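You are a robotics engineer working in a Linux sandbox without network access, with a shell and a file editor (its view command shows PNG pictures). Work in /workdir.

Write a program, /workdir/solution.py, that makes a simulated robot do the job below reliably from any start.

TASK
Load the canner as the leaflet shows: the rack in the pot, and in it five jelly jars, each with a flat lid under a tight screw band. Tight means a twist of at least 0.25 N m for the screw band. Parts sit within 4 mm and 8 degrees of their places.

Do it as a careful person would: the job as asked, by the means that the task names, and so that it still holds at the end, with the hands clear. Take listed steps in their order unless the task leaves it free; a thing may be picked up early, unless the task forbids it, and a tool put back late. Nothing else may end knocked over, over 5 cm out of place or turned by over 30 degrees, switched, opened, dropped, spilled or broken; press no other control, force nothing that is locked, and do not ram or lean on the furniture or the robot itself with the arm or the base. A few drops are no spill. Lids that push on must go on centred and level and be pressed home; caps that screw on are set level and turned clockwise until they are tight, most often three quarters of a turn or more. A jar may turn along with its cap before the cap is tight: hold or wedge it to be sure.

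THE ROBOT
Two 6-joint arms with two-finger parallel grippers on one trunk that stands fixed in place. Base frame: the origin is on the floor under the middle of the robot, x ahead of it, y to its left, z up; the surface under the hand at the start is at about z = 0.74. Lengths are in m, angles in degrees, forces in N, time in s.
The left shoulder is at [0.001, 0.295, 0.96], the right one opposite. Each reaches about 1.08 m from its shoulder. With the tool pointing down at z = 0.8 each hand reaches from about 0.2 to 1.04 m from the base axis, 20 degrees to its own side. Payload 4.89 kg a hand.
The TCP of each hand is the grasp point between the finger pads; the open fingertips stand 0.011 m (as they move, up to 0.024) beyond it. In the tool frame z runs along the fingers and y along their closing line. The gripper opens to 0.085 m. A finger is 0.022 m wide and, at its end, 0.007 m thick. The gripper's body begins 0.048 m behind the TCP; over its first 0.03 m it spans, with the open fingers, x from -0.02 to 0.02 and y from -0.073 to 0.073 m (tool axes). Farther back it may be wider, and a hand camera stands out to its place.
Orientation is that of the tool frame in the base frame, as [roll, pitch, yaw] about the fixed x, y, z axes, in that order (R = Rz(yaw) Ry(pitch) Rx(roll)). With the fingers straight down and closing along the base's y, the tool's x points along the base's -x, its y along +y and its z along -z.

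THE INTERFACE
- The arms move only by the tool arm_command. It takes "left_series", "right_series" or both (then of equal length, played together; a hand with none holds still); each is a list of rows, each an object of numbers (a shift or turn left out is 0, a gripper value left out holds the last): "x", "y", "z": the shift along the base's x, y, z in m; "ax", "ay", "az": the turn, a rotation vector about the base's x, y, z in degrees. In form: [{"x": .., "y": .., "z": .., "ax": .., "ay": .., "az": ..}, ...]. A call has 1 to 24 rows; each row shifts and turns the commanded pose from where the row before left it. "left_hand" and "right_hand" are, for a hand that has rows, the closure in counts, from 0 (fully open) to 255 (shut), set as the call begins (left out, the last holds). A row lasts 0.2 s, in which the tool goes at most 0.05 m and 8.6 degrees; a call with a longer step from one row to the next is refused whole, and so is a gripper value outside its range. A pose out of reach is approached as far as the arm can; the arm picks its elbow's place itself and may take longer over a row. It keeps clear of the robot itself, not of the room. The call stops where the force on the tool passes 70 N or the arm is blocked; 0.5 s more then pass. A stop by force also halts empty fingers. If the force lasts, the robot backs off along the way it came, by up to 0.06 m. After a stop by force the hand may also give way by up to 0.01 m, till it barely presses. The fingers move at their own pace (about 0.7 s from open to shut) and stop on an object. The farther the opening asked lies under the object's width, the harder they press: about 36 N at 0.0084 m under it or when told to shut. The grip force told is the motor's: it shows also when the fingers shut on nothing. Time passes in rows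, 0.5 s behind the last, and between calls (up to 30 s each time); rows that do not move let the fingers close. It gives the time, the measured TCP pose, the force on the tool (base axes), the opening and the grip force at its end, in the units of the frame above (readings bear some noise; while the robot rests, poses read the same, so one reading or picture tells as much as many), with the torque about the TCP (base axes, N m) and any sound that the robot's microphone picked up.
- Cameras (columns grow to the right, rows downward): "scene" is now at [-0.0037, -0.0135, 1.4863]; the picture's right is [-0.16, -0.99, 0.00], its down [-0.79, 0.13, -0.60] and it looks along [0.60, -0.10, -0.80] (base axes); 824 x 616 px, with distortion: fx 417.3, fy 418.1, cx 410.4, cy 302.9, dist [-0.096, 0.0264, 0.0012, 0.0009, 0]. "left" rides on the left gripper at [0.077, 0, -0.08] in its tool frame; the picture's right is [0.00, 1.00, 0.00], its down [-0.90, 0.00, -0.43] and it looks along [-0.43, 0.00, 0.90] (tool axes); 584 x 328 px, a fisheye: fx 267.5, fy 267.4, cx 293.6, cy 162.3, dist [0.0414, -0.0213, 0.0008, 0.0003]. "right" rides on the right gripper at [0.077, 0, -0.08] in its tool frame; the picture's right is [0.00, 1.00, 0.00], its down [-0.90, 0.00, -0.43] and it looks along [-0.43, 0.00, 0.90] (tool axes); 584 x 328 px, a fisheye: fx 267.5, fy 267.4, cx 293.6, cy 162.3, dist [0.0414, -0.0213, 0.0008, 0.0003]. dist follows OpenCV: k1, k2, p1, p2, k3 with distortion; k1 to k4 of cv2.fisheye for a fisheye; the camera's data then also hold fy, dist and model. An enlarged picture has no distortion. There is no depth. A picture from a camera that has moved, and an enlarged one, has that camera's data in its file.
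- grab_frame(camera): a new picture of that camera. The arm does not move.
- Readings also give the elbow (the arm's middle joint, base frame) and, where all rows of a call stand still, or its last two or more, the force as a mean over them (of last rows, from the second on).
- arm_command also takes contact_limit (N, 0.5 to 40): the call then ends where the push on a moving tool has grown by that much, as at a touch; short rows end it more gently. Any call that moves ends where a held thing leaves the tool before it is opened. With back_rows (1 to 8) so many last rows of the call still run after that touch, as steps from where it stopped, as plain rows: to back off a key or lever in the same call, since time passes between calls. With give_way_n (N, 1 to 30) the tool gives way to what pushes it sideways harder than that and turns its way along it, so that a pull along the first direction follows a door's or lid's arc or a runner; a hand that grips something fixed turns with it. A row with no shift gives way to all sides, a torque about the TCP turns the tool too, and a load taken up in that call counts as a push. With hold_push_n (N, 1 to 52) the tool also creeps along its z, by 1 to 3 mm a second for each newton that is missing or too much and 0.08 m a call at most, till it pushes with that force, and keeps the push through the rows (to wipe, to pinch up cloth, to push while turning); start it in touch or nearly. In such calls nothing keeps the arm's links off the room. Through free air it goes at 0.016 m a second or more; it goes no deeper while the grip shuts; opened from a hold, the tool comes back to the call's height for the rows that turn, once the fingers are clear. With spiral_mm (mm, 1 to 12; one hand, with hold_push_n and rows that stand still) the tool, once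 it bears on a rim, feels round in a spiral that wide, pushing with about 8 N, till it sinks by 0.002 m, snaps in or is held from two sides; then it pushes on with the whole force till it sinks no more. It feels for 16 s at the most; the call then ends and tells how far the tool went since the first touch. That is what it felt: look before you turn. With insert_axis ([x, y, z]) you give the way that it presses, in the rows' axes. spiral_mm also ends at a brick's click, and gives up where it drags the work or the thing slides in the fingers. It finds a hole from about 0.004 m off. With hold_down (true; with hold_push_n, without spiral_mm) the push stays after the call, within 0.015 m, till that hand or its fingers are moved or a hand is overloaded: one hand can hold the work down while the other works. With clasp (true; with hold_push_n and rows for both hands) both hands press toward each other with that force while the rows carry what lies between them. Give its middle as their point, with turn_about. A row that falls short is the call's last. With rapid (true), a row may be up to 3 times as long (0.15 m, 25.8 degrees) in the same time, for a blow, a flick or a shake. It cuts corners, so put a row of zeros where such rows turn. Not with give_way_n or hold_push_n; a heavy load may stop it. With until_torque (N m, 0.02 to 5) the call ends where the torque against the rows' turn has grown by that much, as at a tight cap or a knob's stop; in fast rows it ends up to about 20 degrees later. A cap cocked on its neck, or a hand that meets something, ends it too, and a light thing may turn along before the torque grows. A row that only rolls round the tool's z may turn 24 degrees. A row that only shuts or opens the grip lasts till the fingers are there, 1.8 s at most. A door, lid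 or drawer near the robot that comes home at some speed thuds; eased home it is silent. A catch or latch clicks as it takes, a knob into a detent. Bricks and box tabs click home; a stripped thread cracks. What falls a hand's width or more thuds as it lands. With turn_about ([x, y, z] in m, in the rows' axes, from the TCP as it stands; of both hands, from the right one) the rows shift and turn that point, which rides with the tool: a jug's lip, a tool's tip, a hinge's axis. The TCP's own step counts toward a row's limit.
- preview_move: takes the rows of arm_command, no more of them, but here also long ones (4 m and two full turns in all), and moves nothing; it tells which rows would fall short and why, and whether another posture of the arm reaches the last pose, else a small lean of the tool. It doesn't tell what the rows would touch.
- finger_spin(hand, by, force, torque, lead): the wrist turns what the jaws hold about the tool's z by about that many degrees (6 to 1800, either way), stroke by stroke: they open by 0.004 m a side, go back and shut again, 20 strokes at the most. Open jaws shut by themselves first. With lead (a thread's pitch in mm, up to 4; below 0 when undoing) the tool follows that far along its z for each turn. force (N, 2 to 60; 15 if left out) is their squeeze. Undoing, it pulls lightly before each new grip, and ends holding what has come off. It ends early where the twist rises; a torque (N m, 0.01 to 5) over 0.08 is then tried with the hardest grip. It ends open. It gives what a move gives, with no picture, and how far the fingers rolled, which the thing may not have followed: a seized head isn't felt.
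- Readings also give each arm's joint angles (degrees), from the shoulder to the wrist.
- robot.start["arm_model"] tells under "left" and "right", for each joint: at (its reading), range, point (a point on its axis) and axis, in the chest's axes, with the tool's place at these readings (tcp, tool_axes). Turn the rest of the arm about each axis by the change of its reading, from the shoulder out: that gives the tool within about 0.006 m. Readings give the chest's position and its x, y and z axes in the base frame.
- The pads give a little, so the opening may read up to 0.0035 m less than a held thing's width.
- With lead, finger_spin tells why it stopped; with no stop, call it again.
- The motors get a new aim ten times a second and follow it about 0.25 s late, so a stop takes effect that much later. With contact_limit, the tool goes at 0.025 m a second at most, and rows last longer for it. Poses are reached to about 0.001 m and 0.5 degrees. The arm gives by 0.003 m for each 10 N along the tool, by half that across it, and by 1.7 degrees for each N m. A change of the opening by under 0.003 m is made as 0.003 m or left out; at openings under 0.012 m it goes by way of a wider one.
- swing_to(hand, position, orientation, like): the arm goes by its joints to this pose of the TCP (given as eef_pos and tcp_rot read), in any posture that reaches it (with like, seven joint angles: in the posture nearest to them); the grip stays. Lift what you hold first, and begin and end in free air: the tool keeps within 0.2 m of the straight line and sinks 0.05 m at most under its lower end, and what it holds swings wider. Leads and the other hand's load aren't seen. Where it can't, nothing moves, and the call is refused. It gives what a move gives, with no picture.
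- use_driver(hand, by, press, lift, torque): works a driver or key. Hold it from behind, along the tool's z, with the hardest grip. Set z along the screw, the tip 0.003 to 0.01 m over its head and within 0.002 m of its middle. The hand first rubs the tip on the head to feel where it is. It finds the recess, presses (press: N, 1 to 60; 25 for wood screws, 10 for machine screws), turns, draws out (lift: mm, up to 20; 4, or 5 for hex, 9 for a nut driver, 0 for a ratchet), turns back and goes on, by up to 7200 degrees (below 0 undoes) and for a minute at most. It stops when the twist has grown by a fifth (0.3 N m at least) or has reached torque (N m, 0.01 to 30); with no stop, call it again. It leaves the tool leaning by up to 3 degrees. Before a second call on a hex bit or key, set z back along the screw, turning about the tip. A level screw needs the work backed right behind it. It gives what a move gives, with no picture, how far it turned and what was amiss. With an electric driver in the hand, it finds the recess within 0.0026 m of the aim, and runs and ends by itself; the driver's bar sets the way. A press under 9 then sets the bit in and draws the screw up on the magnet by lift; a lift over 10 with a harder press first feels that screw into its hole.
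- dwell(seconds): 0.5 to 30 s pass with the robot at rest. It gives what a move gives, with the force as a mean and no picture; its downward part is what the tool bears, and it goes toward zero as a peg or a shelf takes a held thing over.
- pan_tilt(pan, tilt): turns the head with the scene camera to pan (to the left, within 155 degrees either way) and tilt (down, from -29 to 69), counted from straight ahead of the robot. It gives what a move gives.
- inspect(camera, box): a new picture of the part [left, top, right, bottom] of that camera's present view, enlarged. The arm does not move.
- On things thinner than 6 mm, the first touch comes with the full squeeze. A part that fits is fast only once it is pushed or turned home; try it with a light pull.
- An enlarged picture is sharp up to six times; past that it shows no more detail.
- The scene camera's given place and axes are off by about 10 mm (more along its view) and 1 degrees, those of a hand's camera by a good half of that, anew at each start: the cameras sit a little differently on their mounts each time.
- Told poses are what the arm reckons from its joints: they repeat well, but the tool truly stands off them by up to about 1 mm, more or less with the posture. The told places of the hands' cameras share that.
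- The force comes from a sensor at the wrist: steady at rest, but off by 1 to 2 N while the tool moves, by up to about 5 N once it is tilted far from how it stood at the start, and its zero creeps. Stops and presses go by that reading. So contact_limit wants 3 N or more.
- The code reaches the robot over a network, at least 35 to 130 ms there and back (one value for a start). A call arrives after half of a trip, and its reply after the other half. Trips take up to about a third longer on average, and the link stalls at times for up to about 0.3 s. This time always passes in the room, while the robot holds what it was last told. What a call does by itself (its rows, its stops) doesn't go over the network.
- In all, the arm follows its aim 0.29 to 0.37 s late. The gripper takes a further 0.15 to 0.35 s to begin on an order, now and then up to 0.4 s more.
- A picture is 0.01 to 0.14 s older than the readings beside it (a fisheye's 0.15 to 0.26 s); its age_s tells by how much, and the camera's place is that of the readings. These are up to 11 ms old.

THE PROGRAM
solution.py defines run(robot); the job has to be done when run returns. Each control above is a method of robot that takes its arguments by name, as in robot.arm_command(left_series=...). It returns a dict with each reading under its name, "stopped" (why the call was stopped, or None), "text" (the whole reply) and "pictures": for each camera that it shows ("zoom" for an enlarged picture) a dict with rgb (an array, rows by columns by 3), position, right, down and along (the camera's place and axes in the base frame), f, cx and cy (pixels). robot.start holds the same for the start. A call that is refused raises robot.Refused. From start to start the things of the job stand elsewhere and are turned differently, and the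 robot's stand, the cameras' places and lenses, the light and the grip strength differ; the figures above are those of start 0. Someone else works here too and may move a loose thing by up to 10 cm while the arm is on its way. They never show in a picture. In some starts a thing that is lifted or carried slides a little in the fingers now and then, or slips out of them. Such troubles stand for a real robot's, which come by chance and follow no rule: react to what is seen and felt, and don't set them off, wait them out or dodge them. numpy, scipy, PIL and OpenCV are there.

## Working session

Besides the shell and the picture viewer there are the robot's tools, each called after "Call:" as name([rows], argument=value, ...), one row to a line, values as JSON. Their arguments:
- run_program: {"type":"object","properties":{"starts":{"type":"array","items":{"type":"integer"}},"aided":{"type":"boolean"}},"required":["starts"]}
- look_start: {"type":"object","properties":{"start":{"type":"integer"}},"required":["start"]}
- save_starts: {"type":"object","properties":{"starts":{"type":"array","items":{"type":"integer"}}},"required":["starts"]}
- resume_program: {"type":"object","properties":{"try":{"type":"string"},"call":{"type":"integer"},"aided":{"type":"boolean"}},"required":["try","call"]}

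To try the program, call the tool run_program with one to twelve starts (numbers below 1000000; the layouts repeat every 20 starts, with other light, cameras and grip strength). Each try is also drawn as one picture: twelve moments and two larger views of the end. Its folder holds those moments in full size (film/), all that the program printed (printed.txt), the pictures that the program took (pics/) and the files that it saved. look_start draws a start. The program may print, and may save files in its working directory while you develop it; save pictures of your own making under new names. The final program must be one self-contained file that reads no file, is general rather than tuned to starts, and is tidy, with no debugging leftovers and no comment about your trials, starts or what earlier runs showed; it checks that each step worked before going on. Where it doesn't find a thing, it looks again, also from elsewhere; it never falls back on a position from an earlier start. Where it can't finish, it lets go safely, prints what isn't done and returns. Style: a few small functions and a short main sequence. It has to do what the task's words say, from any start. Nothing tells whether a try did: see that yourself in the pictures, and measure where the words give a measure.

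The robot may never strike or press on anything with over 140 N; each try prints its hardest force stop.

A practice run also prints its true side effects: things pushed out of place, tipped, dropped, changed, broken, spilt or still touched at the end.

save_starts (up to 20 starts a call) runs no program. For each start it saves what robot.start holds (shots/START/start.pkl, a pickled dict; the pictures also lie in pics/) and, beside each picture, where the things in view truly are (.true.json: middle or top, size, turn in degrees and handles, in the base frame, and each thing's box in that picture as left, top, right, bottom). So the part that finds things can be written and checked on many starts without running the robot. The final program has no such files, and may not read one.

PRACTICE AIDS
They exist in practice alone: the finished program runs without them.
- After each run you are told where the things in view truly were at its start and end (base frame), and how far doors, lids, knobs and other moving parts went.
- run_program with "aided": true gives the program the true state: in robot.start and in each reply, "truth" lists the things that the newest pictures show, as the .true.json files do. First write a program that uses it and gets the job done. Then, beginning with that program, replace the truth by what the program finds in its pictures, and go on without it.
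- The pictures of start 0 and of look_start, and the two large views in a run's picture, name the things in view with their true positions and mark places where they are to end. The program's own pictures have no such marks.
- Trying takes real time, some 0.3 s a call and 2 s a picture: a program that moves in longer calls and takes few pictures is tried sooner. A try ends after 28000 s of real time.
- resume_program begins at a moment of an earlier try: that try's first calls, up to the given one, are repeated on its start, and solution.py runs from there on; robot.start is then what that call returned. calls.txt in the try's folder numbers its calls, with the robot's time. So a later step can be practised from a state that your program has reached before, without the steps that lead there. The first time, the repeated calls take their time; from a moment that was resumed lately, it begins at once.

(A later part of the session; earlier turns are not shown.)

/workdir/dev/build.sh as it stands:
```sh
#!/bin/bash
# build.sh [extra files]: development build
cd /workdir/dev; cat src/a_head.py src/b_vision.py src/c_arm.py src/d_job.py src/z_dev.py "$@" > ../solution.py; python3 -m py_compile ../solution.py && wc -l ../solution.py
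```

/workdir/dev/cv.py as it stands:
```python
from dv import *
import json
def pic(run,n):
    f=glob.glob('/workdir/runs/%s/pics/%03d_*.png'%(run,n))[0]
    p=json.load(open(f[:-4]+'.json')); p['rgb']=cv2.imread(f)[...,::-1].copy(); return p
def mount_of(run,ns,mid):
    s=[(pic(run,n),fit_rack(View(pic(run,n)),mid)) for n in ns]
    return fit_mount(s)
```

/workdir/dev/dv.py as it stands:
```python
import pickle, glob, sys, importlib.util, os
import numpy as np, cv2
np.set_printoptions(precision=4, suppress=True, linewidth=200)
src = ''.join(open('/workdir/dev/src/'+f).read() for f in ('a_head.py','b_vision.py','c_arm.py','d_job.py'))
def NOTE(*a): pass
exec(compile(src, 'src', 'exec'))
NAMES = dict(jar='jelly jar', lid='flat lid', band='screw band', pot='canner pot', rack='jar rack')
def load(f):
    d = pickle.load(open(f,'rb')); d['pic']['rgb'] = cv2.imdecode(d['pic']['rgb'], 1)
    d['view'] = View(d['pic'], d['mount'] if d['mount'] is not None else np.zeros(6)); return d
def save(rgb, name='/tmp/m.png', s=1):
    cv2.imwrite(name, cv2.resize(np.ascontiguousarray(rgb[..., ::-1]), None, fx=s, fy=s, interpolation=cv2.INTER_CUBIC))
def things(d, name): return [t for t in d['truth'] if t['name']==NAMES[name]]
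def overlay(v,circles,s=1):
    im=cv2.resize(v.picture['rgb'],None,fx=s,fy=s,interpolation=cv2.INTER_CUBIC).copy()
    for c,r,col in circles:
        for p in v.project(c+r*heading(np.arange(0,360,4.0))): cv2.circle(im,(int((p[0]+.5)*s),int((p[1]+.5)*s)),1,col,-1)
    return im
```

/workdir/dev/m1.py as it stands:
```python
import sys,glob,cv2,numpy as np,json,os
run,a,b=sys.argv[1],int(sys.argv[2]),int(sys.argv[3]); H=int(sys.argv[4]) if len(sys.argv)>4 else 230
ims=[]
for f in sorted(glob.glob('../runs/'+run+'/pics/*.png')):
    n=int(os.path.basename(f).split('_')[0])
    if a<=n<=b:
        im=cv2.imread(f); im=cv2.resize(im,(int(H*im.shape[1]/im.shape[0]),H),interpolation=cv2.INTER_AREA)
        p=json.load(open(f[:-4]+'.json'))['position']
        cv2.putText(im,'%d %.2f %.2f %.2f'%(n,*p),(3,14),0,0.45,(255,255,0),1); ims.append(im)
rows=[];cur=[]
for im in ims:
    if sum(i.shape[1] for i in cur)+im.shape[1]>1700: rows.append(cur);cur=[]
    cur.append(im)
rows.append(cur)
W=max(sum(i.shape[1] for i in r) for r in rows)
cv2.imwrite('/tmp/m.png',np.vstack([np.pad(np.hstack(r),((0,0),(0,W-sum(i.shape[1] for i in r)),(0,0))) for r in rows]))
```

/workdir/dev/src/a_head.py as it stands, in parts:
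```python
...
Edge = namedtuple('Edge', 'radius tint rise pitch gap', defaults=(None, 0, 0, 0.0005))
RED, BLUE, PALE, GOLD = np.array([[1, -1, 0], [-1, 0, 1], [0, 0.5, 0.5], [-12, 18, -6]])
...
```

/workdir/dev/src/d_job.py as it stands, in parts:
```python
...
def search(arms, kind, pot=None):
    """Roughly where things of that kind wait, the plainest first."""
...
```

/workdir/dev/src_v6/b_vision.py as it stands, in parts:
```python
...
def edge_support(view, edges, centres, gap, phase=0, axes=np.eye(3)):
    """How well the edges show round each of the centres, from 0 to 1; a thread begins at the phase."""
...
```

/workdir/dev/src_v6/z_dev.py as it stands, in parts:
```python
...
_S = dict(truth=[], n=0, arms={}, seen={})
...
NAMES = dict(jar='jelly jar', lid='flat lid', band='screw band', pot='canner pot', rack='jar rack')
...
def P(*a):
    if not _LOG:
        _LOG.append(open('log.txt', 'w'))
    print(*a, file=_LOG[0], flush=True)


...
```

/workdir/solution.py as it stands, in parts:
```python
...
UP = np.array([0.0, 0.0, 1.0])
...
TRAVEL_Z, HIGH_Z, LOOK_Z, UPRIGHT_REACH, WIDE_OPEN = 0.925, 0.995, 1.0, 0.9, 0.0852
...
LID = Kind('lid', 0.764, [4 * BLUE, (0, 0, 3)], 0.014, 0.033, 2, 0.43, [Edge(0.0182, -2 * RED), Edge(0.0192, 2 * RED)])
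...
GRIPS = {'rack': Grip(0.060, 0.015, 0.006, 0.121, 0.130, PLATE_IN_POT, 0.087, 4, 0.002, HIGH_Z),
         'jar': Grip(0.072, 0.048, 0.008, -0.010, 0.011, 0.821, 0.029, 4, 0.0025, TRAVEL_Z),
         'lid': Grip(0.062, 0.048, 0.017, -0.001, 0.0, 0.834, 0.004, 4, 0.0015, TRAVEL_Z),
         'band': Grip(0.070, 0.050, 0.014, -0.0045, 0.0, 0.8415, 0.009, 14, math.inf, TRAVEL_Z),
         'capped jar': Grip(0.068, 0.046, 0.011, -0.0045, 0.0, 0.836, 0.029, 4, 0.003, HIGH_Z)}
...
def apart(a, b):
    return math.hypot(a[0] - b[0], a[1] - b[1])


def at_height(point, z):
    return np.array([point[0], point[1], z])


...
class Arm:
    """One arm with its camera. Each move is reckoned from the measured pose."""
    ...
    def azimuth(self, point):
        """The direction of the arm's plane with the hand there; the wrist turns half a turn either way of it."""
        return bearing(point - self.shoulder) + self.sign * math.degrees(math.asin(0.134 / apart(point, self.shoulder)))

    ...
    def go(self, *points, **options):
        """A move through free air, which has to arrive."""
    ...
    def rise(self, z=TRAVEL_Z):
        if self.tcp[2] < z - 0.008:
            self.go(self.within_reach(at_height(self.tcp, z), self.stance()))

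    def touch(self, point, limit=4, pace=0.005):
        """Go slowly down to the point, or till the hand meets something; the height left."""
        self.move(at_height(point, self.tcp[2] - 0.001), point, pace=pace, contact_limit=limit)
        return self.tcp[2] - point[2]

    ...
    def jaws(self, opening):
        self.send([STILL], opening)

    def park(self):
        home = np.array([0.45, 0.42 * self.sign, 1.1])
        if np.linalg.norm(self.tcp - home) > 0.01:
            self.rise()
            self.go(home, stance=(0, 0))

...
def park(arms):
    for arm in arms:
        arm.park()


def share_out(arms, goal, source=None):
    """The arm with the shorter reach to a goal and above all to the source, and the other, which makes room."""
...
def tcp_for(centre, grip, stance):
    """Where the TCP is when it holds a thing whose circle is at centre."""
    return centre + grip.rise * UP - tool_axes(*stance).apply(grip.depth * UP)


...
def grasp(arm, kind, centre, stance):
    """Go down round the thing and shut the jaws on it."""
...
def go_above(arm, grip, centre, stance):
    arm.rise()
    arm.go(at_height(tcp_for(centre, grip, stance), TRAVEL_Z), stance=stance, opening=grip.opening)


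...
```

```bash
cd /workdir/runs; for x in "030_start53 334" "030_start53 378" "030_start59 224" "030_start46 331" "030_start53 353" "030_start48 224"; do set -- $x; echo "=== $x"; sed -n "$(($2-11)),$(($2+3))p" $1/log.txt | cut -c1-230; done
```

```text
=== 030_start53 334
 215  312.6 r 8  [0.7101, -0.1302, 0.9246] d [-0.1  0.3 -0.4] [-179.9, -0.1, -122.0] F [0.0, -0.7, -0.9] T [0.08, -0.01, 0.0] w 0.052 22.1   
 216 PIC right insp place/settle/set_down
     fit lid {'free_height': True} [ 0.7099 -0.1295  0.9086] sup 1.00 spot [] err(away,side,z) [ 0.9 -0.5 -0.4] tilt 1
  # in hand [-0.2  0.7 -0. ]
     fit jar  [ 0.7097 -0.1291  0.821 ] sup 0.58 spot [] err(away,side,z) [ 0.2 -0.6 -0. ] tilt 0
 217  314.2 r 3  [0.7096, -0.1302, 0.859] d [-0.3 -0.4 -0. ] [-179.9, -0.1, -122.0] F [-0.3, -0.3, -0.5] T [0.03, -0.06, 0.0] w 0.052 20.7   
 218  316.0 r 7 {'contact_limit': 4} [0.7105, -0.1295, 0.8505] d [0.6 0.3 6.5] [-179.9, -0.1, -122.0] F [0.3, -0.1, 0.1] T [-0.03, -0.04, 0.01] w 0.052 21.1 stopped in row 6 (right hand): the force on the tool changed by as much a
  # left [0.6 0.3 0.5]
 219  317.3 r 1 {'hand': 70} [0.7105, -0.1295, 0.8505] d [0. 0. 0.] [-179.9, -0.1, -122.0] F [-0.12, -0.18, -0.17] T [-0.01, -0.06, 0.0] w 0.0616 0.0   
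 220  318.6 r 3  [0.7104, -0.1298, 0.9253] d [-0.1 -0.3  0.3] [179.8, -0.1, -122.0] F [-0.8, -0.5, -1.0] T [0.04, -0.12, 0.01] w 0.0616 0.0   
 221 PIC right insp put_five/place/settle
     fit lid  [ 0.7136 -0.1315  0.834 ] sup 1.00 spot [] err(away,side,z) [ 0.7 -0.3  0. ] tilt 0
  # placed [ 3.9 -2.4  0. ]
 222 PIC right grab place/settle/STATE
   TRUE jar [0.71, -0.129, 0.793] y32 t0 | lid [0.713, -0.132, 0.833] y-80 t0 | pot [0.771, -0.088, 0.79] y-92 t0 | rack [0.773, -0.085, 0.814] y-20 t0 
=== 030_start53 378
 243  344.7 r 8  [0.7969, -0.1607, 0.9243] d [ 0.4  0.8 -0.7] [179.9, 0.0, -90.5] F [-0.1, -0.7, -0.3] T [0.11, -0.05, -0.01] w 0.0513 16.4   
 244 PIC right insp place/settle/set_down
     fit lid {'free_height': True} [ 0.7968 -0.1611  0.9088] sup 1.00 spot [] err(away,side,z) [-0.2 -0.8 -0.2] tilt 0
  # in hand [-0.1 -0.4  0.5]
     fit jar  [ 0.7961 -0.1614  0.821 ] sup 0.60 spot [] err(away,side,z) [-0.4 -0.  -0. ] tilt 0
 245  346.3 r 3  [0.7958, -0.1611, 0.8585] d [-0.4 -0.1  0. ] [179.9, 0.0, -90.5] F [-0.3, -0.5, -0.4] T [0.07, -0.03, 0.01] w 0.0513 16.5   
 246  348.1 r 7 {'contact_limit': 4} [0.7965, -0.1609, 0.8502] d [0.3 0.1 6.7] [179.9, 0.0, -90.5] F [-0.3, -0.4, 0.8] T [0.03, -0.03, 0.02] w 0.0513 16.5 stopped in row 6 (right hand): the force on the tool changed by as much as 
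  # left [0.3 0.1 0.7]
 247  349.4 r 1 {'hand': 70} [0.7964, -0.1609, 0.8501] d [-0.1  0.  -0.1] [179.9, 0.0, -90.5] F [-0.2, -0.42, 0.09] T [0.02, -0.04, 0.0] w 0.0623 0.1   
 248  350.8 r 3  [0.7962, -0.161, 0.925] d [-0.2 -0.1  0. ] [-179.6, 0.0, -90.5] F [-0.1, -0.6, -0.8] T [0.07, -0.03, -0.02] w 0.0623 0.1   
 249 PIC right insp put_five/place/settle
     fit lid  [ 0.792  -0.1614  0.834 ] sup 1.00 spot [] err(away,side,z) [-0.4  0.   0. ] tilt 0
  # placed [-4.1  0.   0. ]
 250 PIC right grab place/settle/STATE
   TRUE jar [0.796, -0.161, 0.793] y38 t0 | lid [0.792, -0.161, 0.833] y-82 t0 | pot [0.771, -0.088, 0.79] y-92 t0 | rack [0.774, -0.086, 0.814] y-20 t0 
=== 030_start59 224
 146  223.3 r 13  [0.6612, 0.0737, 0.9246] d [-1.1  0.2 -0.4] [179.7, -0.4, 154.3] F [-0.3, -0.5, 0.0] T [0.07, -0.03, -0.01] w 0.0512 19.9   
 147 PIC right insp place/settle/set_down
     fit lid {'free_height': True} [0.6617 0.0733 0.908 ] sup 1.00 spot [] err(away,side,z) [ 0.9 -0.3 -1. ] tilt 1
  # in hand [ 0.5 -0.4 -0.6]
     fit jar  [0.6633 0.0746 0.821 ] sup 0.59 spot [] err(away,side,z) [-0.5 -0.6 -0. ] tilt 0
 148  225.0 r 3  [0.6634, 0.0746, 0.8597] d [ 0.6 -0.4  0.1] [-179.9, -0.1, 154.3] F [-0.8, 0.1, 0.4] T [-0.01, -0.08, -0.02] w 0.0512 20.0   
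 149  226.9 r 7 {'contact_limit': 4} [0.6637, 0.0749, 0.8504] d [ 0.9 -0.1  5.8] [-179.9, -0.1, 154.3] F [0.0, 0.1, 0.7] T [0.01, -0.05, -0.01] w 0.0512 20.5 stopped in row 6 (right hand): the force on the tool changed by as much 
  # left [ 0.9 -0.1 -0.2]
 150  228.2 r 1 {'hand': 70} [0.6637, 0.0749, 0.8503] d [ 0.   0.  -0.1] [-179.9, -0.1, 154.3] F [-0.13, -0.31, 0.4] T [0.04, -0.04, 0.0] w 0.062 0.0   
 151  229.6 r 3  [0.6622, 0.0748, 0.9249] d [-1.5 -0.1 -0.1] [-179.9, -0.1, 154.3] F [-0.5, 0.2, -0.1] T [-0.01, -0.05, -0.02] w 0.062 0.1   
 152 PIC right insp put_five/place/settle
     fit lid  [0.6656 0.0792 0.834 ] sup 1.00 spot [] err(away,side,z) [ 0.8 -0.5  0. ] tilt 0
  # placed [2.3 4.6 0. ]
 153 PIC right grab place/settle/STATE
   TRUE jar [0.663, 0.075, 0.793] y-12 t0 | lid [0.665, 0.08, 0.833] y-80 t0 | pot [0.72, 0.022, 0.79] y-97 t0 | rack [0.719, 0.022, 0.814] y46 t0 
=== 030_start46 331
 217  305.1 r 7  [0.7895, -0.0104, 0.9247] d [ 0.7 -1.1 -0.3] [-179.8, -0.1, -84.8] F [-0.4, -1.1, -0.6] T [0.17, -0.05, -0.01] w 0.0511 19.9   
 218 PIC right insp place/settle/set_down
     fit lid {'free_height': True} [ 0.7886 -0.0101  0.9092] sup 1.00 spot [] err(away,side,z) [1.  1.3 0.2] tilt 1
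  # in hand [-0.9  0.3  0.5]
     fit jar  [ 0.7886 -0.0078  0.821 ] sup 0.61 spot [] err(away,side,z) [ 1.3  1.3 -0. ] tilt 0
 219  307.5 r 3  [0.7891, -0.007, 0.8578] d [-0.4  1.1 -0.7] [179.7, -0.1, -84.8] F [0.2, -1.4, 0.1] T [0.19, 0.05, -0.01] w 0.0511 19.8   
 220  309.1 r 6 {'contact_limit': 4} [0.7901, -0.008, 0.8507] d [0.6 0.1 7.2] [-179.8, -0.1, -84.8] F [-0.2, 0.0, 0.8] T [0.04, -0.05, -0.01] w 0.0511 19.5 stopped in row 5 (right hand): the force on the tool changed by as much as
  # left [0.6 0.1 1.2]
 221  310.5 r 1 {'hand': 70} [0.7901, -0.008, 0.8507] d [0. 0. 0.] [-179.8, -0.1, -84.8] F [-0.28, -0.07, 0.36] T [0.0, -0.01, 0.01] w 0.0622 0.1   
 222  311.8 r 3  [0.79, -0.0078, 0.9251] d [-0.1  0.2  0.1] [179.8, 0.0, -84.8] F [-0.4, -0.9, 0.3] T [0.15, -0.05, -0.01] w 0.0622 0.0   
 223 PIC right insp put_five/place/settle
     fit lid  [ 0.7934 -0.0074  0.834 ] sup 1.00 spot [] err(away,side,z) [0.6 0.6 0. ] tilt 0
  # placed [4.8 0.4 0. ]
 224 PIC right grab place/settle/STATE
   TRUE jar [0.791, -0.009, 0.793] y45 t0 | lid [0.794, -0.008, 0.833] y-93 t0 | pot [0.759, 0.062, 0.79] y-85 t0 | rack [0.759, 0.062, 0.814] y-85 t0 
=== 030_start53 353
 227  325.4 r 2  [0.7097, -0.1305, 0.9254] d [-0.5 -0.   0.4] [-180.0, 0.1, -121.9] F [0.3, -0.4, -0.8] T [0.05, 0.02, 0.0] w 0.052 16.5   
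 228 PIC right insp place/settle/set_down
     fit lid {'free_height': True} [ 0.7096 -0.1297  0.9082] sup 1.00 spot [] err(away,side,z) [ 0.5 -0.4 -0.8] tilt 0
  # in hand [-0.1  0.8 -1.2]
     fit jar  [ 0.7118 -0.1295  0.821 ] sup 0.57 spot [] err(away,side,z) [ 0.8 -0.5 -0. ] tilt 0
 229  327.0 r 3  [0.7122, -0.1302, 0.8595] d [ 0.3  0.1 -0.7] [-180.0, 0.1, -121.9] F [-0.3, -0.5, -0.4] T [0.06, -0.04, 0.0] w 0.052 16.8   
 230  328.6 r 6 {'contact_limit': 4} [0.7123, -0.1307, 0.8507] d [ 0.4 -0.4  5.5] [-180.0, 0.1, -121.9] F [-0.3, -0.3, 0.6] T [0.03, -0.06, 0.0] w 0.052 16.2 stopped in row 5 (right hand): the force on the tool changed by as much 
  # left [ 0.4 -0.4 -0.5]
 231  330.0 r 1 {'hand': 70} [0.7122, -0.1307, 0.8507] d [-0.1  0.   0. ] [-180.0, 0.1, -121.9] F [-0.23, -0.33, -0.12] T [0.05, -0.06, 0.0] w 0.0616 0.1   
 232  331.3 r 3  [0.7113, -0.1303, 0.9255] d [-0.9  0.4  0.5] [-180.0, 0.1, -121.9] F [-0.1, -0.5, -1.3] T [0.06, -0.02, 0.0] w 0.0616 0.0   
 233 PIC right insp put_five/place/settle
     fit lid  [ 0.7118 -0.1298  0.834 ] sup 1.00 spot [] err(away,side,z) [ 0.5 -0.6  0. ] tilt 0
  # placed [ 0.  -0.3  0. ]
 234 PIC right grab place/settle/STATE
   TRUE jar [0.711, -0.13, 0.793] y32 t0 | lid [0.711, -0.13, 0.833] y-80 t0 | pot [0.771, -0.088, 0.79] y-92 t0 | rack [0.774, -0.086, 0.814] y-20 t0 
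=== 030_start48 224
```

```bash
cd /workdir/dev; cp -r src src_v7; cp ../solution.py clean_031.py; cat > x8.py <<'E'


def true_at(name, near):
    T = [np.array(t['centre']) for t in _S['truth'] if t['name'] == NAMES[name]]
    return min(T, key=lambda c: apart(c, near))


def experiment(robot):
    arms = (Arm(robot, 'left'), Arm(robot, 'right'))
    park(arms)
    robot.grab_frame(camera='scene')
    T = lambda n: [np.array(t['centre']) for t in _S['truth'] if t['name'] == NAMES[n]]
    lid = min(T('lid'), key=lambda c: c[0])
    pot = T('pot')[0]
    jar = max([j for j in T('jar') if j[1] * lid[1] > 0] or T('jar'), key=lambda j: apart(j, pot))
    arm, _ = share_out(arms, jar, lid)
    grip = GRIPS['lid']
    stance = arm.azimuth(lid), 0
    lid = at_height(lid, LID.z)
    go_above(arm, grip, lid, stance)
    grasp(arm, LID, lid, stance)
    arm.rise()
    stance = arm.azimuth(jar), 0
    top = at_height(jar, 0.820)
    arm.go(at_height(top, TRAVEL_Z), stance=stance)
    rng = np.random.default_rng(1)
    for n in range(36):
        mode = n % 3
        arm.robot.grab_frame(camera=arm.side)
        held, jar = true_at('lid', arm.tcp) - arm.tcp, true_at('jar', top)
        goal = at_height(jar - held, tcp_for(top, grip, stance)[2])
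        arm.go(goal + 0.009 * UP)
        arm.touch(goal - 0.006 * UP, 4, pace=0.003)
        before = arm.tcp + held
        if mode:
            arm.jaws(0.0545)
        if mode < 2:
            arm.jaws(grip.opening)
        arm.go(goal + 0.03 * UP)
        arm.robot.grab_frame(camera=arm.side)
        lid = true_at('lid', top)
        P('RESULT', mode, np.round((lid - before) * 1000, 1), 'jar moved', np.round((true_at('jar', top) - jar) * 1000, 1))
        stance = arm.azimuth(jar) + rng.uniform(-30, 30), 0
        grasp(arm, LID, at_height(lid, 0.820) + np.append(rng.normal(0, 0.0004, 2), 0), stance)
        arm.go(arm.tcp + 0.03 * UP)
E
./build.sh x8.py
```

```text
1238 ../solution.py
```

Call:
run_program(starts=[60,53,59,40], aided=true)

```text
start 60: the program ran to its end; ended at 420 s after 381 calls; force stops 0; side effects: sk lid3 is still touched; sk jar4 is still touched; sk jar4 does not stay where it was left; picture: runs/032_start60/film.png
truly, at the start (base frame, m): canner pot middle [0.617, -0.112, 0.79], turned -86.0 degrees; jar rack middle [0.636, 0.226, 0.81], turned -86.0 degrees; jelly jar middle [0.404, -0.205, 0.779], turned -89.0 degrees; flat lid middle [0.689, -0.353, 0.763], turned -80.0 degrees; jelly jar middle [0.369, -0.292, 0.779], turned 113.0 degrees; flat lid middle [0.704, -0.437, 0.763], turned -80.0 degrees; jelly jar middle [0.438, -0.402, 0.779], turned -143.0 degrees; flat lid middle [0.72, -0.52, 0.763], turned -80.0 degrees; jelly jar middle [0.488, -0.526, 0.779], turned 44.0 degrees; flat lid middle [0.614, -0.41, 0.763], turned -80.0 degrees; jelly jar middle [0.479, -0.627, 0.779], turned -16.0 degrees; flat lid middle [0.63, -0.494, 0.763], turned -80.0 degrees; screw band middle [0.399,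 -0.106, 0.748], turned -105.0 degrees; screw band middle [0.431, -0.016, 0.748], turned -91.0 degrees; screw band middle [0.409, 0.086, 0.748], turned 26.0 degrees; screw band middle [0.57, 0.426, 0.748], turned 95.0 degrees
truly, at the end (base frame, m): canner pot middle [0.617, -0.112, 0.79], turned -86.0 degrees; jar rack middle [0.636, 0.226, 0.81], turned -86.0 degrees; jelly jar middle [0.404, -0.205, 0.779], turned -89.0 degrees; flat lid middle [0.689, -0.353, 0.763], turned -80.0 degrees; jelly jar middle [0.369, -0.292, 0.779], turned 113.0 degrees; flat lid middle [0.704, -0.437, 0.763], turned -80.0 degrees; jelly jar middle [0.438, -0.402, 0.779], turned -143.0 degrees; flat lid middle [0.72, -0.52, 0.763], turned -80.0 degrees; jelly jar middle [0.488, -0.526, 0.779], turned 44.0 degrees; flat lid middle [0.492, -0.635, 0.849], turned -113.0 degrees; jelly jar middle [0.492, -0.635, 0.809], turned -15.0 degrees; flat lid middle [0.63, -0.494, 0.763], turned -80.0 degrees; screw band middle [0.399, -0.106, 0.748], turned -105.0 degrees; screw band middle [0.431, -0.016, 0.748], turned -91.0 degrees; screw band middle [0.409, 0.086, 0.748], turned 26.0 degrees; screw band middle [0.57, 0.426, 0.748], turned 95.0 degrees

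start 53: the program ran to its end; ended at 442 s after 381 calls; force stops 0; side effects: sk lid3 is still touched; picture: runs/032_start53/film.png
truly, at the start (base frame, m): canner pot middle [0.771, -0.088, 0.79], turned -92.0 degrees; jar rack middle [0.847, 0.32, 0.81], turned 8.0 degrees; jelly jar middle [0.56, -0.115, 0.779], turned -82.0 degrees; flat lid middle [0.791, -0.314, 0.763], turned -81.0 degrees; jelly jar middle [0.615, -0.304, 0.779], turned -29.0 degrees; flat lid middle [0.804, -0.398, 0.763], turned -81.0 degrees; jelly jar middle [0.606, -0.403, 0.779], turned 31.0 degrees; flat lid middle [0.818, -0.482, 0.763], turned -81.0 degrees; jelly jar middle [0.557, -0.21, 0.779], turned -104.0 degrees; flat lid middle [0.714, -0.369, 0.763], turned -81.0 degrees; jelly jar middle [0.592, -0.544, 0.779], turned 36.0 degrees; flat lid middle [0.728, -0.454, 0.763], turned -81.0 degrees; screw band middle [0.537, -0.033, 0.748], turned -87.0 degrees; screw band middle [0.591, 0.069, 0.748], turned -96.0 degrees; screw band middle [0.599, 0.202, 0.748], turned -70.0 degrees; screw band middle [0.692, 0.126, 0.748], turned -157.0 degrees
truly, at the end (base frame, m): canner pot middle [0.771, -0.088, 0.79], turned -92.0 degrees; jar rack middle [0.847, 0.32, 0.81], turned 8.0 degrees; jelly jar middle [0.56, -0.115, 0.779], turned -82.0 degrees; flat lid middle [0.791, -0.314, 0.763], turned -81.0 degrees; jelly jar middle [0.615, -0.304, 0.779], turned -29.0 degrees; flat lid middle [0.804, -0.398, 0.763], turned -81.0 degrees; jelly jar middle [0.606, -0.403, 0.779], turned 31.0 degrees; flat lid middle [0.818, -0.482, 0.763], turned -81.0 degrees; jelly jar middle [0.557, -0.21, 0.779], turned -104.0 degrees; flat lid middle [0.592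, -0.538, 0.849], turned -107.0 degrees; jelly jar middle [0.592, -0.537, 0.779], turned 35.0 degrees; flat lid middle [0.728, -0.454, 0.763], turned -81.0 degrees; screw band middle [0.537, -0.033, 0.748], turned -87.0 degrees; screw band middle [0.591, 0.069, 0.748], turned -96.0 degrees; screw band middle [0.599, 0.202, 0.748], turned -70.0 degrees; screw band middle [0.692, 0.126, 0.748], turned -157.0 degrees

start 59: the program ran to its end; ended at 453 s after 381 calls; force stops 0; side effects: sk lid3 is still touched; picture: runs/032_start59/film.png
truly, at the start (base frame, m): canner pot middle [0.72, 0.022, 0.79], turned -97.0 degrees; jar rack middle [0.803, 0.36, 0.81], turned 107.0 degrees; jelly jar middle [0.5, -0.1, 0.779], turned -75.0 degrees; flat lid middle [0.787, -0.214, 0.763], turned -81.0 degrees; jelly jar middle [0.49, -0.207, 0.779], turned -84.0 degrees; flat lid middle [0.801, -0.298, 0.763], turned -81.0 degrees; jelly jar middle [0.593, -0.203, 0.779], turned -12.0 degrees; flat lid middle [0.814, -0.382, 0.763], turned -81.0 degrees; jelly jar middle [0.487, -0.362, 0.779], turned 1.0 degrees; flat lid middle [0.711, -0.269, 0.763], turned -81.0 degrees; jelly jar middle [0.601, -0.376, 0.779], turned -168.0 degrees; flat lid middle [0.725, -0.354, 0.763], turned -81.0 degrees; screw band middle [0.504, -0.002, 0.748], turned 75.0 degrees; screw band middle [0.491, 0.09, 0.748], turned -96.0 degrees; screw band middle [0.507, 0.225, 0.748], turned -86.0 degrees; screw band middle [0.544, 0.413, 0.748], turned -67.0 degrees
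truly, at the end (base frame, m): canner pot middle [0.72, 0.022, 0.79], turned -97.0 degrees; jar rack middle [0.803, 0.36, 0.81], turned 107.0 degrees; jelly jar middle [0.5, -0.1, 0.779], turned -75.0 degrees; flat lid middle [0.787, -0.214, 0.763], turned -81.0 degrees; jelly jar middle [0.49, -0.207, 0.779], turned -84.0 degrees; flat lid middle [0.801, -0.298, 0.763], turned -81.0 degrees; jelly jar middle [0.593, -0.203, 0.779], turned -12.0 degrees; flat lid middle [0.814, -0.382, 0.763], turned -81.0 degrees; jelly jar middle [0.49, -0.351, 0.779], turned -1.0 degrees; flat lid middle [0.491, -0.351, 0.849], turned -90.0 degrees; jelly jar middle [0.601, -0.376, 0.779], turned -168.0 degrees; flat lid middle [0.725, -0.354, 0.763], turned -81.0 degrees; screw band middle [0.504, -0.002, 0.748], turned 75.0 degrees; screw band middle [0.491, 0.09, 0.748], turned -96.0 degrees; screw band middle [0.507, 0.225, 0.748], turned -86.0 degrees; screw band middle [0.544, 0.413, 0.748], turned -67.0 degrees

start 40: the program ran to its end; ended at 460 s after 381 calls; force stops 0; side effects: sk lid3 is still touched; sk jar4 is still touched; picture: runs/032_start40/film.png
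truly, at the start (base frame, m): canner pot middle [0.617, -0.112, 0.79], turned -86.0 degrees; jar rack middle [0.636, 0.226, 0.81], turned -86.0 degrees; jelly jar middle [0.404, -0.206, 0.779], turned -89.0 degrees; flat lid middle [0.689, -0.354, 0.763], turned -80.0 degrees; jelly jar middle [0.369, -0.292, 0.779], turned 113.0 degrees; flat lid middle [0.704, -0.437, 0.763], turned -80.0 degrees; jelly jar middle [0.438, -0.403, 0.779], turned -143.0 degrees; flat lid middle [0.72, -0.521, 0.763], turned -80.0 degrees; jelly jar middle [0.488, -0.526, 0.779], turned 44.0 degrees; flat lid middle [0.614, -0.41, 0.763], turned -80.0 degrees; jelly jar middle [0.479, -0.627, 0.779], turned -16.0 degrees; flat lid middle [0.629, -0.495, 0.763], turned -80.0 degrees; screw band middle [0.399, -0.106, 0.748], turned -105.0 degrees; screw band middle [0.431, -0.016, 0.748], turned -91.0 degrees; screw band middle [0.409, 0.086, 0.748], turned 26.0 degrees; screw band middle [0.57, 0.426, 0.748], turned 94.0 degrees
truly, at the end (base frame, m): canner pot middle [0.617, -0.112, 0.79], turned -86.0 degrees; jar rack middle [0.636, 0.226, 0.81], turned -86.0 degrees; jelly jar middle [0.404, -0.206, 0.779], turned -89.0 degrees; flat lid middle [0.689, -0.354, 0.763], turned -80.0 degrees; jelly jar middle [0.369, -0.292, 0.779], turned 113.0 degrees; flat lid middle [0.704, -0.437, 0.763], turned -80.0 degrees; jelly jar middle [0.438, -0.403, 0.779], turned -143.0 degrees; flat lid middle [0.72, -0.521, 0.763], turned -80.0 degrees; jelly jar middle [0.44, -0.486, 0.779], turned 42.0 degrees; flat lid middle [0.501, -0.609, 0.849], turned -109.0 degrees; jelly jar middle [0.501, -0.609, 0.809], turned -15.0 degrees; flat lid middle [0.629, -0.495, 0.763], turned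 -80.0 degrees; screw band middle [0.399, -0.106, 0.748], turned -105.0 degrees; screw band middle [0.431, -0.016, 0.748], turned -91.0 degrees; screw band middle [0.409, 0.086, 0.748], turned 26.0 degrees; screw band middle [0.57, 0.426, 0.748], turned 94.0 degrees
```

```bash
cd /workdir/runs; for s in 60 53 59 40; do echo == $s; paste <(grep "RESULT 0" 032_start$s/log.txt| cut -c8-) <(grep "RESULT 1" 032_start$s/log.txt| cut -c8-) <(grep "RESULT 2" 032_start$s/log.txt| cut -c8-) | column -t -s$'\t'; done; sed -n 20,60p 032_start60/log.txt | cut -c1-220
```

```text
== 60
== 53
== 59
== 40
  19   24.7 r 2  [0.4792, -0.627, 0.8665] d [-0.2 -0.1  0.1] [180.0, -0.1, 137.6] F [0.2, 0.0, -0.7] T [0.0, 0.02, -0.01] w 0.0518 17.8   
  20 PIC right grab experiment
  21   25.9 r 2  [0.4794, -0.6266, 0.8451] d [0.2 0.4 0.1] [180.0, -0.1, 137.6] F [0.4, -0.5, -0.3] T [0.07, 0.06, 0.01] w 0.0518 17.6   
  22   27.5 r 7 {'contact_limit': 4} [0.4794, -0.6268, 0.8365] d [0.2 0.2 6.5] [180.0, -0.1, 137.6] F [0.0, 0.4, 0.9] T [-0.07, 0.0, 0.01] w 0.0518 18.0 stopped in row 6 (right hand): the force on the tool changed by as 
  23   29.0 r 1 {'hand': 92} [0.4794, -0.6268, 0.8365] d [0. 0. 0.] [180.0, -0.1, 137.6] F [0.11, 0.13, 0.19] T [-0.02, 0.02, 0.01] w 0.0547 0.0   
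  24   30.2 r 1 {'hand': 70} [0.4794, -0.6268, 0.8365] d [0. 0. 0.] [180.0, -0.1, 137.6] F [0.14, 0.13, 0.1] T [-0.04, 0.01, 0.02] w 0.0614 0.0   
  25   31.3 r 2  [0.4788, -0.6275, 0.8657] d [-0.4 -0.5 -0.3] [180.0, -0.1, 137.6] F [0.3, -0.4, -0.8] T [0.06, 0.04, -0.01] w 0.0614 0.1   
  26 PIC right grab experiment
RESULT 1 [-0.2  0.8  0. ] jar moved [0. 0. 0.]
  27   33.0 r 5 {'hand': 70} [0.4793, -0.6255, 0.8513] d [-0.1  0.3  0.3] [179.8, 0.2, 164.2] F [0.3, 0.2, 0.0] T [-0.03, 0.03, 0.02] w 0.0614 0.1   
  28   34.7 r 5 {'contact_limit': 4} [0.479, -0.6264, 0.8362] d [-0.4 -0.6  0.2] [-179.7, 0.3, 164.1] F [0.2, 0.0, 0.2] T [0.0, 0.02, 0.01] w 0.0614 0.2   
  29   36.0 r 1 {'hand': 112} [0.479, -0.6263, 0.8365] d [0.  0.1 0.3] [-179.4, 0.3, 164.1] F [-0.11, -0.66, 1.12] T [-0.12, 0.08, 0.01] w 0.0518 17.4   
  30   37.0 r 2  [0.4792, -0.6262, 0.8659] d [ 0.2  0.1 -0.6] [179.5, 0.2, 164.1] F [0.4, 0.0, -0.7] T [0.0, 0.05, 0.0] w 0.0518 17.4   
  31 PIC right grab experiment
  32   38.1 r 2  [0.4794, -0.6261, 0.8449] d [ 0.2  0.1 -0.1] [-179.9, 0.3, 164.1] F [0.2, -0.1, 0.4] T [0.02, 0.03, 0.02] w 0.0518 17.3   
  33   39.7 r 6 {'contact_limit': 4} [0.4794, -0.6263, 0.8367] d [ 0.2 -0.1  6.7] [-179.9, 0.3, 164.1] F [0.4, -0.5, 0.4] T [0.0, 0.02, 0.02] w 0.0518 17.6 stopped in row 5 (right hand): the force on the tool changed by 
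  34   41.2 r 1 {'hand': 92} [0.4794, -0.6263, 0.8367] d [0. 0. 0.] [-179.9, 0.3, 164.1] F [0.23, -0.13, 0.42] T [-0.01, 0.01, 0.02] w 0.0547 0.0   
  35   42.2 r 2  [0.4786, -0.6255, 0.866] d [-0.6  0.7  0. ] [-179.9, 0.3, 164.1] F [0.6, -0.3, -0.6] T [0.04, 0.09, 0.0] w 0.0547 0.1   
  36 PIC right grab experiment
RESULT 2 [-0.2  0.1 -0.8] jar moved [0. 0. 0.]
  37   44.0 r 2 {'hand': 70} [0.4793, -0.6265, 0.8508] d [ 0.1 -0.6 -0.2] [179.9, 0.1, 156.9] F [-0.1, 0.3, 0.1] T [-0.04, -0.02, 0.01] w 0.0614 0.0   
  38   45.4 r 4 {'contact_limit': 4} [0.4798, -0.6255, 0.8363] d [0.6 0.4 0.3] [179.9, 0.1, 156.9] F [0.6, -0.2, 0.1] T [0.02, 0.07, 0.01] w 0.0614 0.1   
  39   46.9 r 1 {'hand': 112} [0.4797, -0.6259, 0.8366] d [-0.1 -0.4  0.3] [180.0, 0.1, 156.9] F [0.31, -0.7, 0.22] T [-0.02, 0.06, 0.01] w 0.0515 16.8   
  40   48.0 r 2  [0.4796, -0.6261, 0.8657] d [-0.1 -0.2 -0.9] [180.0, 0.1, 156.9] F [0.2, -0.1, -0.8] T [0.01, 0.02, 0.01] w 0.0515 16.5   
  41 PIC right grab experiment
  42   49.1 r 2  [0.4799, -0.626, 0.8457] d [0.3 0.1 0.7] [180.0, 0.1, 156.9] F [0.2, 0.3, 0.0] T [-0.05, 0.04, 0.01] w 0.0515 16.7   
  43   50.8 r 7 {'contact_limit': 4} [0.4788, -0.6257, 0.8364] d [-0.8  0.4  6.4] [180.0, 0.1, 156.9] F [0.4, -0.8, 0.6] T [0.09, 0.03, 0.01] w 0.0515 16.3 stopped in row 6 (right hand): the force on the tool changed by 
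  44   52.0 r 1 {'hand': 70} [0.4787, -0.6257, 0.8364] d [-0.1  0.   0. ] [180.0, 0.1, 156.9] F [0.19, -0.44, 0.18] T [0.07, 0.01, 0.01] w 0.0614 0.0   
  45   53.1 r 2  [0.4799, -0.6263, 0.8663] d [ 0.3 -0.2  0.3] [180.0, 0.1, 156.9] F [0.2, 0.0, -0.8] T [0.0, 0.03, 0.0] w 0.0614 0.0   
  46 PIC right grab experiment
RESULT 0 [ 0.8  0.6 -0.7] jar moved [0. 0. 0.]
  47   55.4 r 8 {'hand': 70} [0.4792, -0.6248, 0.8508] d [ 0.2 -0.  -0.2] [180.0, 0.0, 108.7] F [0.2, -0.2, 0.5] T [0.03, 0.02, 0.01] w 0.0614 0.1   
  48   56.9 r 4 {'contact_limit': 4} [0.4791, -0.6248, 0.8361] d [ 0.1 -0.   0.1] [180.0, 0.0, 108.7] F [-0.3, -0.1, 0.4] T [0.01, -0.05, 0.01] w 0.0614 0.1   
  49   58.3 r 1 {'hand': 112} [0.4791, -0.6248, 0.8363] d [0.  0.  0.2] [180.0, 0.0, 108.7] F [-0.21, -0.11, 0.52] T [0.01, -0.03, 0.01] w 0.0515 17.7   
  50   59.4 r 2  [0.479, -0.6248, 0.8656] d [-0.1  0.  -0.7] [180.0, 0.0, 108.7] F [0.4, -0.1, -0.7] T [0.01, 0.05, 0.0] w 0.0515 17.9   
  51 PIC right grab experiment
  52   60.5 r 2  [0.4791, -0.6258, 0.8455] d [0.1 0.  0.5] [180.0, 0.0, 108.8] F [0.1, 0.2, 0.4] T [-0.03, 0.02, 0.01] w 0.0515 17.6   
  53   62.2 r 7 {'contact_limit': 4} [0.4792, -0.6256, 0.8361] d [0.2 0.2 6.1] [180.0, 0.0, 108.7] F [0.3, 0.0, 0.5] T [-0.02, 0.0, 0.01] w 0.0515 17.1 stopped in row 6 (right hand): the force on the tool changed by as m
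  54   63.9 r 1 {'hand': 92} [0.4792, -0.6256, 0.836] d [ 0.   0.  -0.1] [180.0, 0.0, 108.7] F [0.09, -0.01, 0.43] T [0.0, 0.04, 0.01] w 0.0544 0.1   
  55   65.1 r 1 {'hand': 70} [0.4792, -0.6256, 0.8361] d [0.  0.  0.1] [180.0, 0.0, 108.7] F [0.06, -0.02, 0.38] T [0.01, 0.02, 0.01] w 0.0624 0.0   
  56   66.2 r 2  [0.4785, -0.6258, 0.8661] d [-0.5  0.   0.1] [180.0, 0.0, 108.7] F [0.7, 0.0, -0.6] T [-0.01, 0.09, 0.0] w 0.0624 0.1   bash: column: command not found
bash: column: command not found
bash: column: command not found
bash: column: command not found
```

```bash
cd /workdir/runs; python3 - <<'E'
import re,numpy as np
for s in (60,53,59,40):
    print('==',s)
    R=[re.findall(r'\[(.*?)\]',l) for l in open(f'032_start{s}/log.txt') if l.startswith('RESULT')]
    for i in range(0,len(R),3):
        print('  |  '.join('%5.1f (jar %4.1f z%3.0f)'%(np.hypot(*np.array(r[0].split(),float)[:2]),np.hypot(*np.array(r[1].split(),float)[:2]),float(r[1].split()[2])) for r in R[i:i+3]))
E
```

```text
== 60
  0.6 (jar  0.0 z  0)  |    0.8 (jar  0.0 z  0)  |    0.2 (jar  0.0 z  0)
  1.0 (jar  0.0 z  0)  |    0.3 (jar  0.0 z  0)  |    1.7 (jar  0.0 z  0)
  0.6 (jar  0.0 z  0)  |    0.5 (jar  1.4 z-30)  |    0.4 (jar  1.0 z-31)
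  0.5 (jar  0.0 z  0)  |    1.1 (jar  0.0 z  0)  |    0.4 (jar  0.0 z  0)
  0.8 (jar  1.0 z-30)  |    0.7 (jar  0.0 z  0)  |    1.6 (jar  0.0 z  0)
  0.7 (jar  0.0 z  0)  |    1.1 (jar  1.0 z-30)  |    0.4 (jar  0.0 z  0)
  0.1 (jar  1.0 z-30)  |    0.6 (jar  1.0 z  0)  |    0.9 (jar  1.0 z  0)
  0.6 (jar  0.0 z  0)  |    0.7 (jar  0.0 z  0)  |    0.6 (jar  0.0 z-30)
  0.3 (jar  1.0 z  0)  |    0.3 (jar  0.0 z  0)  |    0.4 (jar  0.0 z  0)
  0.6 (jar  0.0 z  0)  |    0.5 (jar  0.0 z  0)  |    0.1 (jar  0.0 z  0)
  0.8 (jar  0.0 z  0)  |    1.0 (jar  0.0 z-29)  |    1.4 (jar  0.0 z-29)
  1.0 (jar  1.0 z-30)  |    1.6 (jar  0.0 z  0)  |    0.5 (jar  1.0 z-30)
== 53
  0.8 (jar  0.0 z  0)  |    1.1 (jar  0.0 z  0)  |    1.8 (jar  0.0 z  0)
  0.6 (jar  0.0 z  0)  |    1.1 (jar  0.0 z  0)  |    1.1 (jar  0.0 z  0)
  0.6 (jar  0.0 z  0)  |    1.1 (jar  1.4 z-30)  |    0.7 (jar  0.0 z  0)
  0.6 (jar  0.0 z  0)  |    0.9 (jar  0.0 z  0)  |    0.8 (jar  0.0 z  0)
  5.1 (jar  0.0 z  0)  |    0.7 (jar  0.0 z  0)  |    1.8 (jar  0.0 z  0)
  2.9 (jar  0.0 z  0)  |    0.3 (jar  0.0 z  0)  |    0.6 (jar  0.0 z  0)
  1.3 (jar  0.0 z  0)  |    1.0 (jar  0.0 z  0)  |    1.3 (jar  0.0 z  0)
  1.5 (jar  0.0 z  0)  |    0.7 (jar  2.2 z-30)  |    0.4 (jar  0.0 z  0)
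  3.6 (jar  0.0 z  0)  |    0.5 (jar  0.0 z  0)  |    0.4 (jar  0.0 z  0)
  0.5 (jar  0.0 z  0)  |    0.1 (jar  0.0 z  0)  |    0.9 (jar  0.0 z  0)
  5.5 (jar  0.0 z  0)  |    0.5 (jar  0.0 z  0)  |    1.2 (jar  0.0 z  0)
  0.4 (jar  0.0 z  0)  |    0.7 (jar  0.0 z  0)  |    0.2 (jar  0.0 z  0)
== 59
  2.8 (jar  0.0 z  0)  |    1.5 (jar  0.0 z  0)  |    0.1 (jar  0.0 z  0)
  0.9 (jar  0.0 z-30)  |    0.8 (jar  0.0 z  0)  |    0.8 (jar  0.0 z  0)
  0.8 (jar  1.0 z-30)  |    0.5 (jar  0.0 z  0)  |    1.3 (jar  0.0 z  0)
  0.7 (jar  0.0 z  0)  |    0.1 (jar  0.0 z  0)  |    0.4 (jar  0.0 z  0)
  0.2 (jar  0.0 z  0)  |    1.2 (jar  0.0 z  0)  |    0.5 (jar  0.0 z  0)
  4.6 (jar  0.0 z  0)  |    0.8 (jar  0.0 z  0)  |    1.5 (jar  0.0 z  0)
  5.3 (jar  0.0 z  0)  |    0.4 (jar  0.0 z  0)  |    0.5 (jar  0.0 z  0)
  0.1 (jar  0.0 z  0)  |    0.9 (jar  0.0 z-30)  |    0.2 (jar  0.0 z  0)
  2.4 (jar  0.0 z  0)  |    1.6 (jar  0.0 z  0)  |    0.3 (jar  0.0 z  0)
  5.1 (jar  0.0 z  0)  |    0.9 (jar  0.0 z  0)  |    1.2 (jar  0.0 z  0)
  0.2 (jar  0.0 z  0)  |    0.3 (jar  0.0 z  0)  |    0.4 (jar  0.0 z  0)
  4.8 (jar  0.0 z  0)  |    0.5 (jar  0.0 z  0)  |    0.2 (jar  0.0 z  0)
== 40
  0.8 (jar  0.0 z  0)  |    0.4 (jar  0.0 z  0)  |    0.6 (jar  0.0 z  0)
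  0.5 (jar  0.0 z  0)  |    0.5 (jar  0.0 z  0)  |    0.8 (jar  0.0 z  0)
  1.6 (jar  0.0 z  0)  |    1.2 (jar  0.0 z  0)  |    0.8 (jar  0.0 z  0)
  0.1 (jar  0.0 z  0)  |    0.9 (jar  2.2 z-30)  |    0.4 (jar  0.0 z  0)
  1.0 (jar  0.0 z  0)  |    0.8 (jar  0.0 z  0)  |    0.4 (jar  0.0 z  0)
  1.1 (jar  0.0 z  0)  |    0.9 (jar  0.0 z  0)  |    0.4 (jar  0.0 z  0)
  0.1 (jar  0.0 z  0)  |    0.3 (jar  0.0 z  0)  |    0.2 (jar  0.0 z  0)
  0.2 (jar  0.0 z  0)  |    0.6 (jar  0.0 z  0)  |    2.2 (jar  0.0 z  0)
  0.8 (jar  0.0 z  0)  |    0.4 (jar  0.0 z  0)  |    0.4 (jar  0.0 z  0)
  0.6 (jar  0.0 z  0)  |    0.4 (jar  0.0 z  0)  |    0.1 (jar  0.0 z  0)
  0.2 (jar  0.0 z  0)  |    0.4 (jar  1.4 z-30)  |    1.0 (jar  0.0 z  0)
  1.4 (jar  0.0 z  0)  |    0.3 (jar  1.0 z-30)  |    0.2 (jar  0.0 z-30)
```

```bash
cd /workdir/runs; python3 - <<'E'
import re,numpy as np
for s in (60,53,59,40):
    L=open(f'032_start{s}/log.txt').read().split('\n'); out=[]; z=None
    for l in L:
        if "{'hand': 112}" in l: 
            z=float(re.search(r'\[.*?, .*?, (.*?)\]',l).group(1)); w=re.search(r' w (\S+) (\S+)',l).groups()
        if l.startswith('RESULT'):
            up=float(re.findall(r'\[(.*?)\]',l)[1].split()[2])<-10
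            out.append((z,up,w[0]))
    print(s,' '.join('%.1f%s'%((z-0.836)*1000,'*' if u else '') for z,u,w in sorted(out[1:])))
    print('   ',' '.join(w[3:]+('*' if u else '') for z,u,w in sorted(out[1:],key=lambda o:o[2])))
E
cd ../dev; cat > d2.py <<'E'
from cv import *
import re
J=lambda r,g,z: [Edge(r,RED,z,gap=g)]
C=[J(0.024,0.008,0),J(0.026,0.012,0),J(0.03,0.02,0),J(0.022,0.006,0)]
res=[]
for f in sorted(glob.glob('../runs/030_start*/v*.pkl')):
    d=pickle.load(open(f,'rb'))
    if not d['zoom'] or not d['truth']: continue
    T=[np.array(t['centre']) for t in d['truth'] if t['name']=='jelly jar' and abs(t['centre'][2]-0.793)<0.002 and apart(t['centre'],d['p'])<0.02]
    L=[t for t in d['truth'] if t['name']=='flat lid' and abs(t['centre'][2]-0.833)<0.003 and apart(t['centre'],d['p'])<0.02]
    if T and not L:
        d=load(f); c=at_height(T[0],0.821)
        res.append([d['stack'][-1]=='set_down']+[edge_support(d['view'],e,c[None],0)[0] for e in C])
res=np.array(res)
for k in (0,1): print(k,(res[:,0]==k).sum(),res[res[:,0]==k][:,1:].min(0),np.median(res[res[:,0]==k][:,1:],0))
E
python3 d2.py; python3 m1.py 031_start75 111 150
```

```text
60 -0.6* -0.6* -0.4* -0.3* -0.1 -0.1 -0.1 -0.1 -0.1* 0.0 0.0* 0.1 0.2 0.2 0.2 0.3 0.3 0.3 0.3* 0.3* 0.4 0.4* 0.5 0.5* 0.6 0.6 0.6 0.6 0.7 0.7 0.8 0.9 0.9 1.0 1.2
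    509 509 509* 509* 509* 512* 512 512 512 512* 512 515 515 515* 515 515* 515* 515* 515 515 515 515 515* 518 518 518 518 518 518 518 518 518 518 518 518
53 -0.2 -0.2* -0.1 -0.1* 0.0 0.0 0.0 0.0 0.1 0.1 0.2 0.2 0.2 0.3 0.3 0.3 0.4 0.4 0.4 0.5 0.5 0.5 0.5 0.6 0.6 0.6 0.6 0.7 0.7 0.8 0.9 1.2 1.2 1.7 2.3
    508 508* 508 508 508 513 513 513 513* 513 513 513 515 515 515 515 515 515 515 515 515 515 515 515 515 52 52 52 52 52 52 52 52 52 52
59 -0.4* -0.3 -0.3* -0.3* -0.2 -0.2 -0.1 0.1 0.2 0.2 0.3 0.3 0.3 0.3 0.4 0.4 0.4 0.5 0.5 0.5 0.5 0.6 0.6 0.7 0.8 0.8 0.8 0.8 0.9 1.1 1.1 1.3 1.4 1.5 2.2
    508 512 512* 512* 512 512 512 512 512* 512 512 512 512 517 517 517 517 517 517 517 517 517 517 517 517 519 519 519 519 519 519 519 519 519 519
40 -0.5* -0.4 -0.4 -0.4 -0.3 -0.3* -0.2 -0.1 -0.1 -0.1* 0.0 0.0 0.0* 0.1 0.2 0.2 0.3 0.3 0.4 0.5 0.5 0.6 0.6 0.6 0.8 0.8 0.9 0.9 0.9 1.0 1.0 1.0 1.1 1.1 1.1
    508 508 508* 512 512* 512 512 512 512 512 512* 515 515 515 515 515 515 515 515 515 515 515 515* 521 521 521 521 521 521 521 521 521 521 521 521
0 56 [0.9765 0.9848 0.8452 0.9758] [0.9943 0.9943 0.9876 0.9939]
1 74 [0.7702 0.8049 0.8307 0.7727] [0.9854 0.9853 0.9833 0.9869]
```

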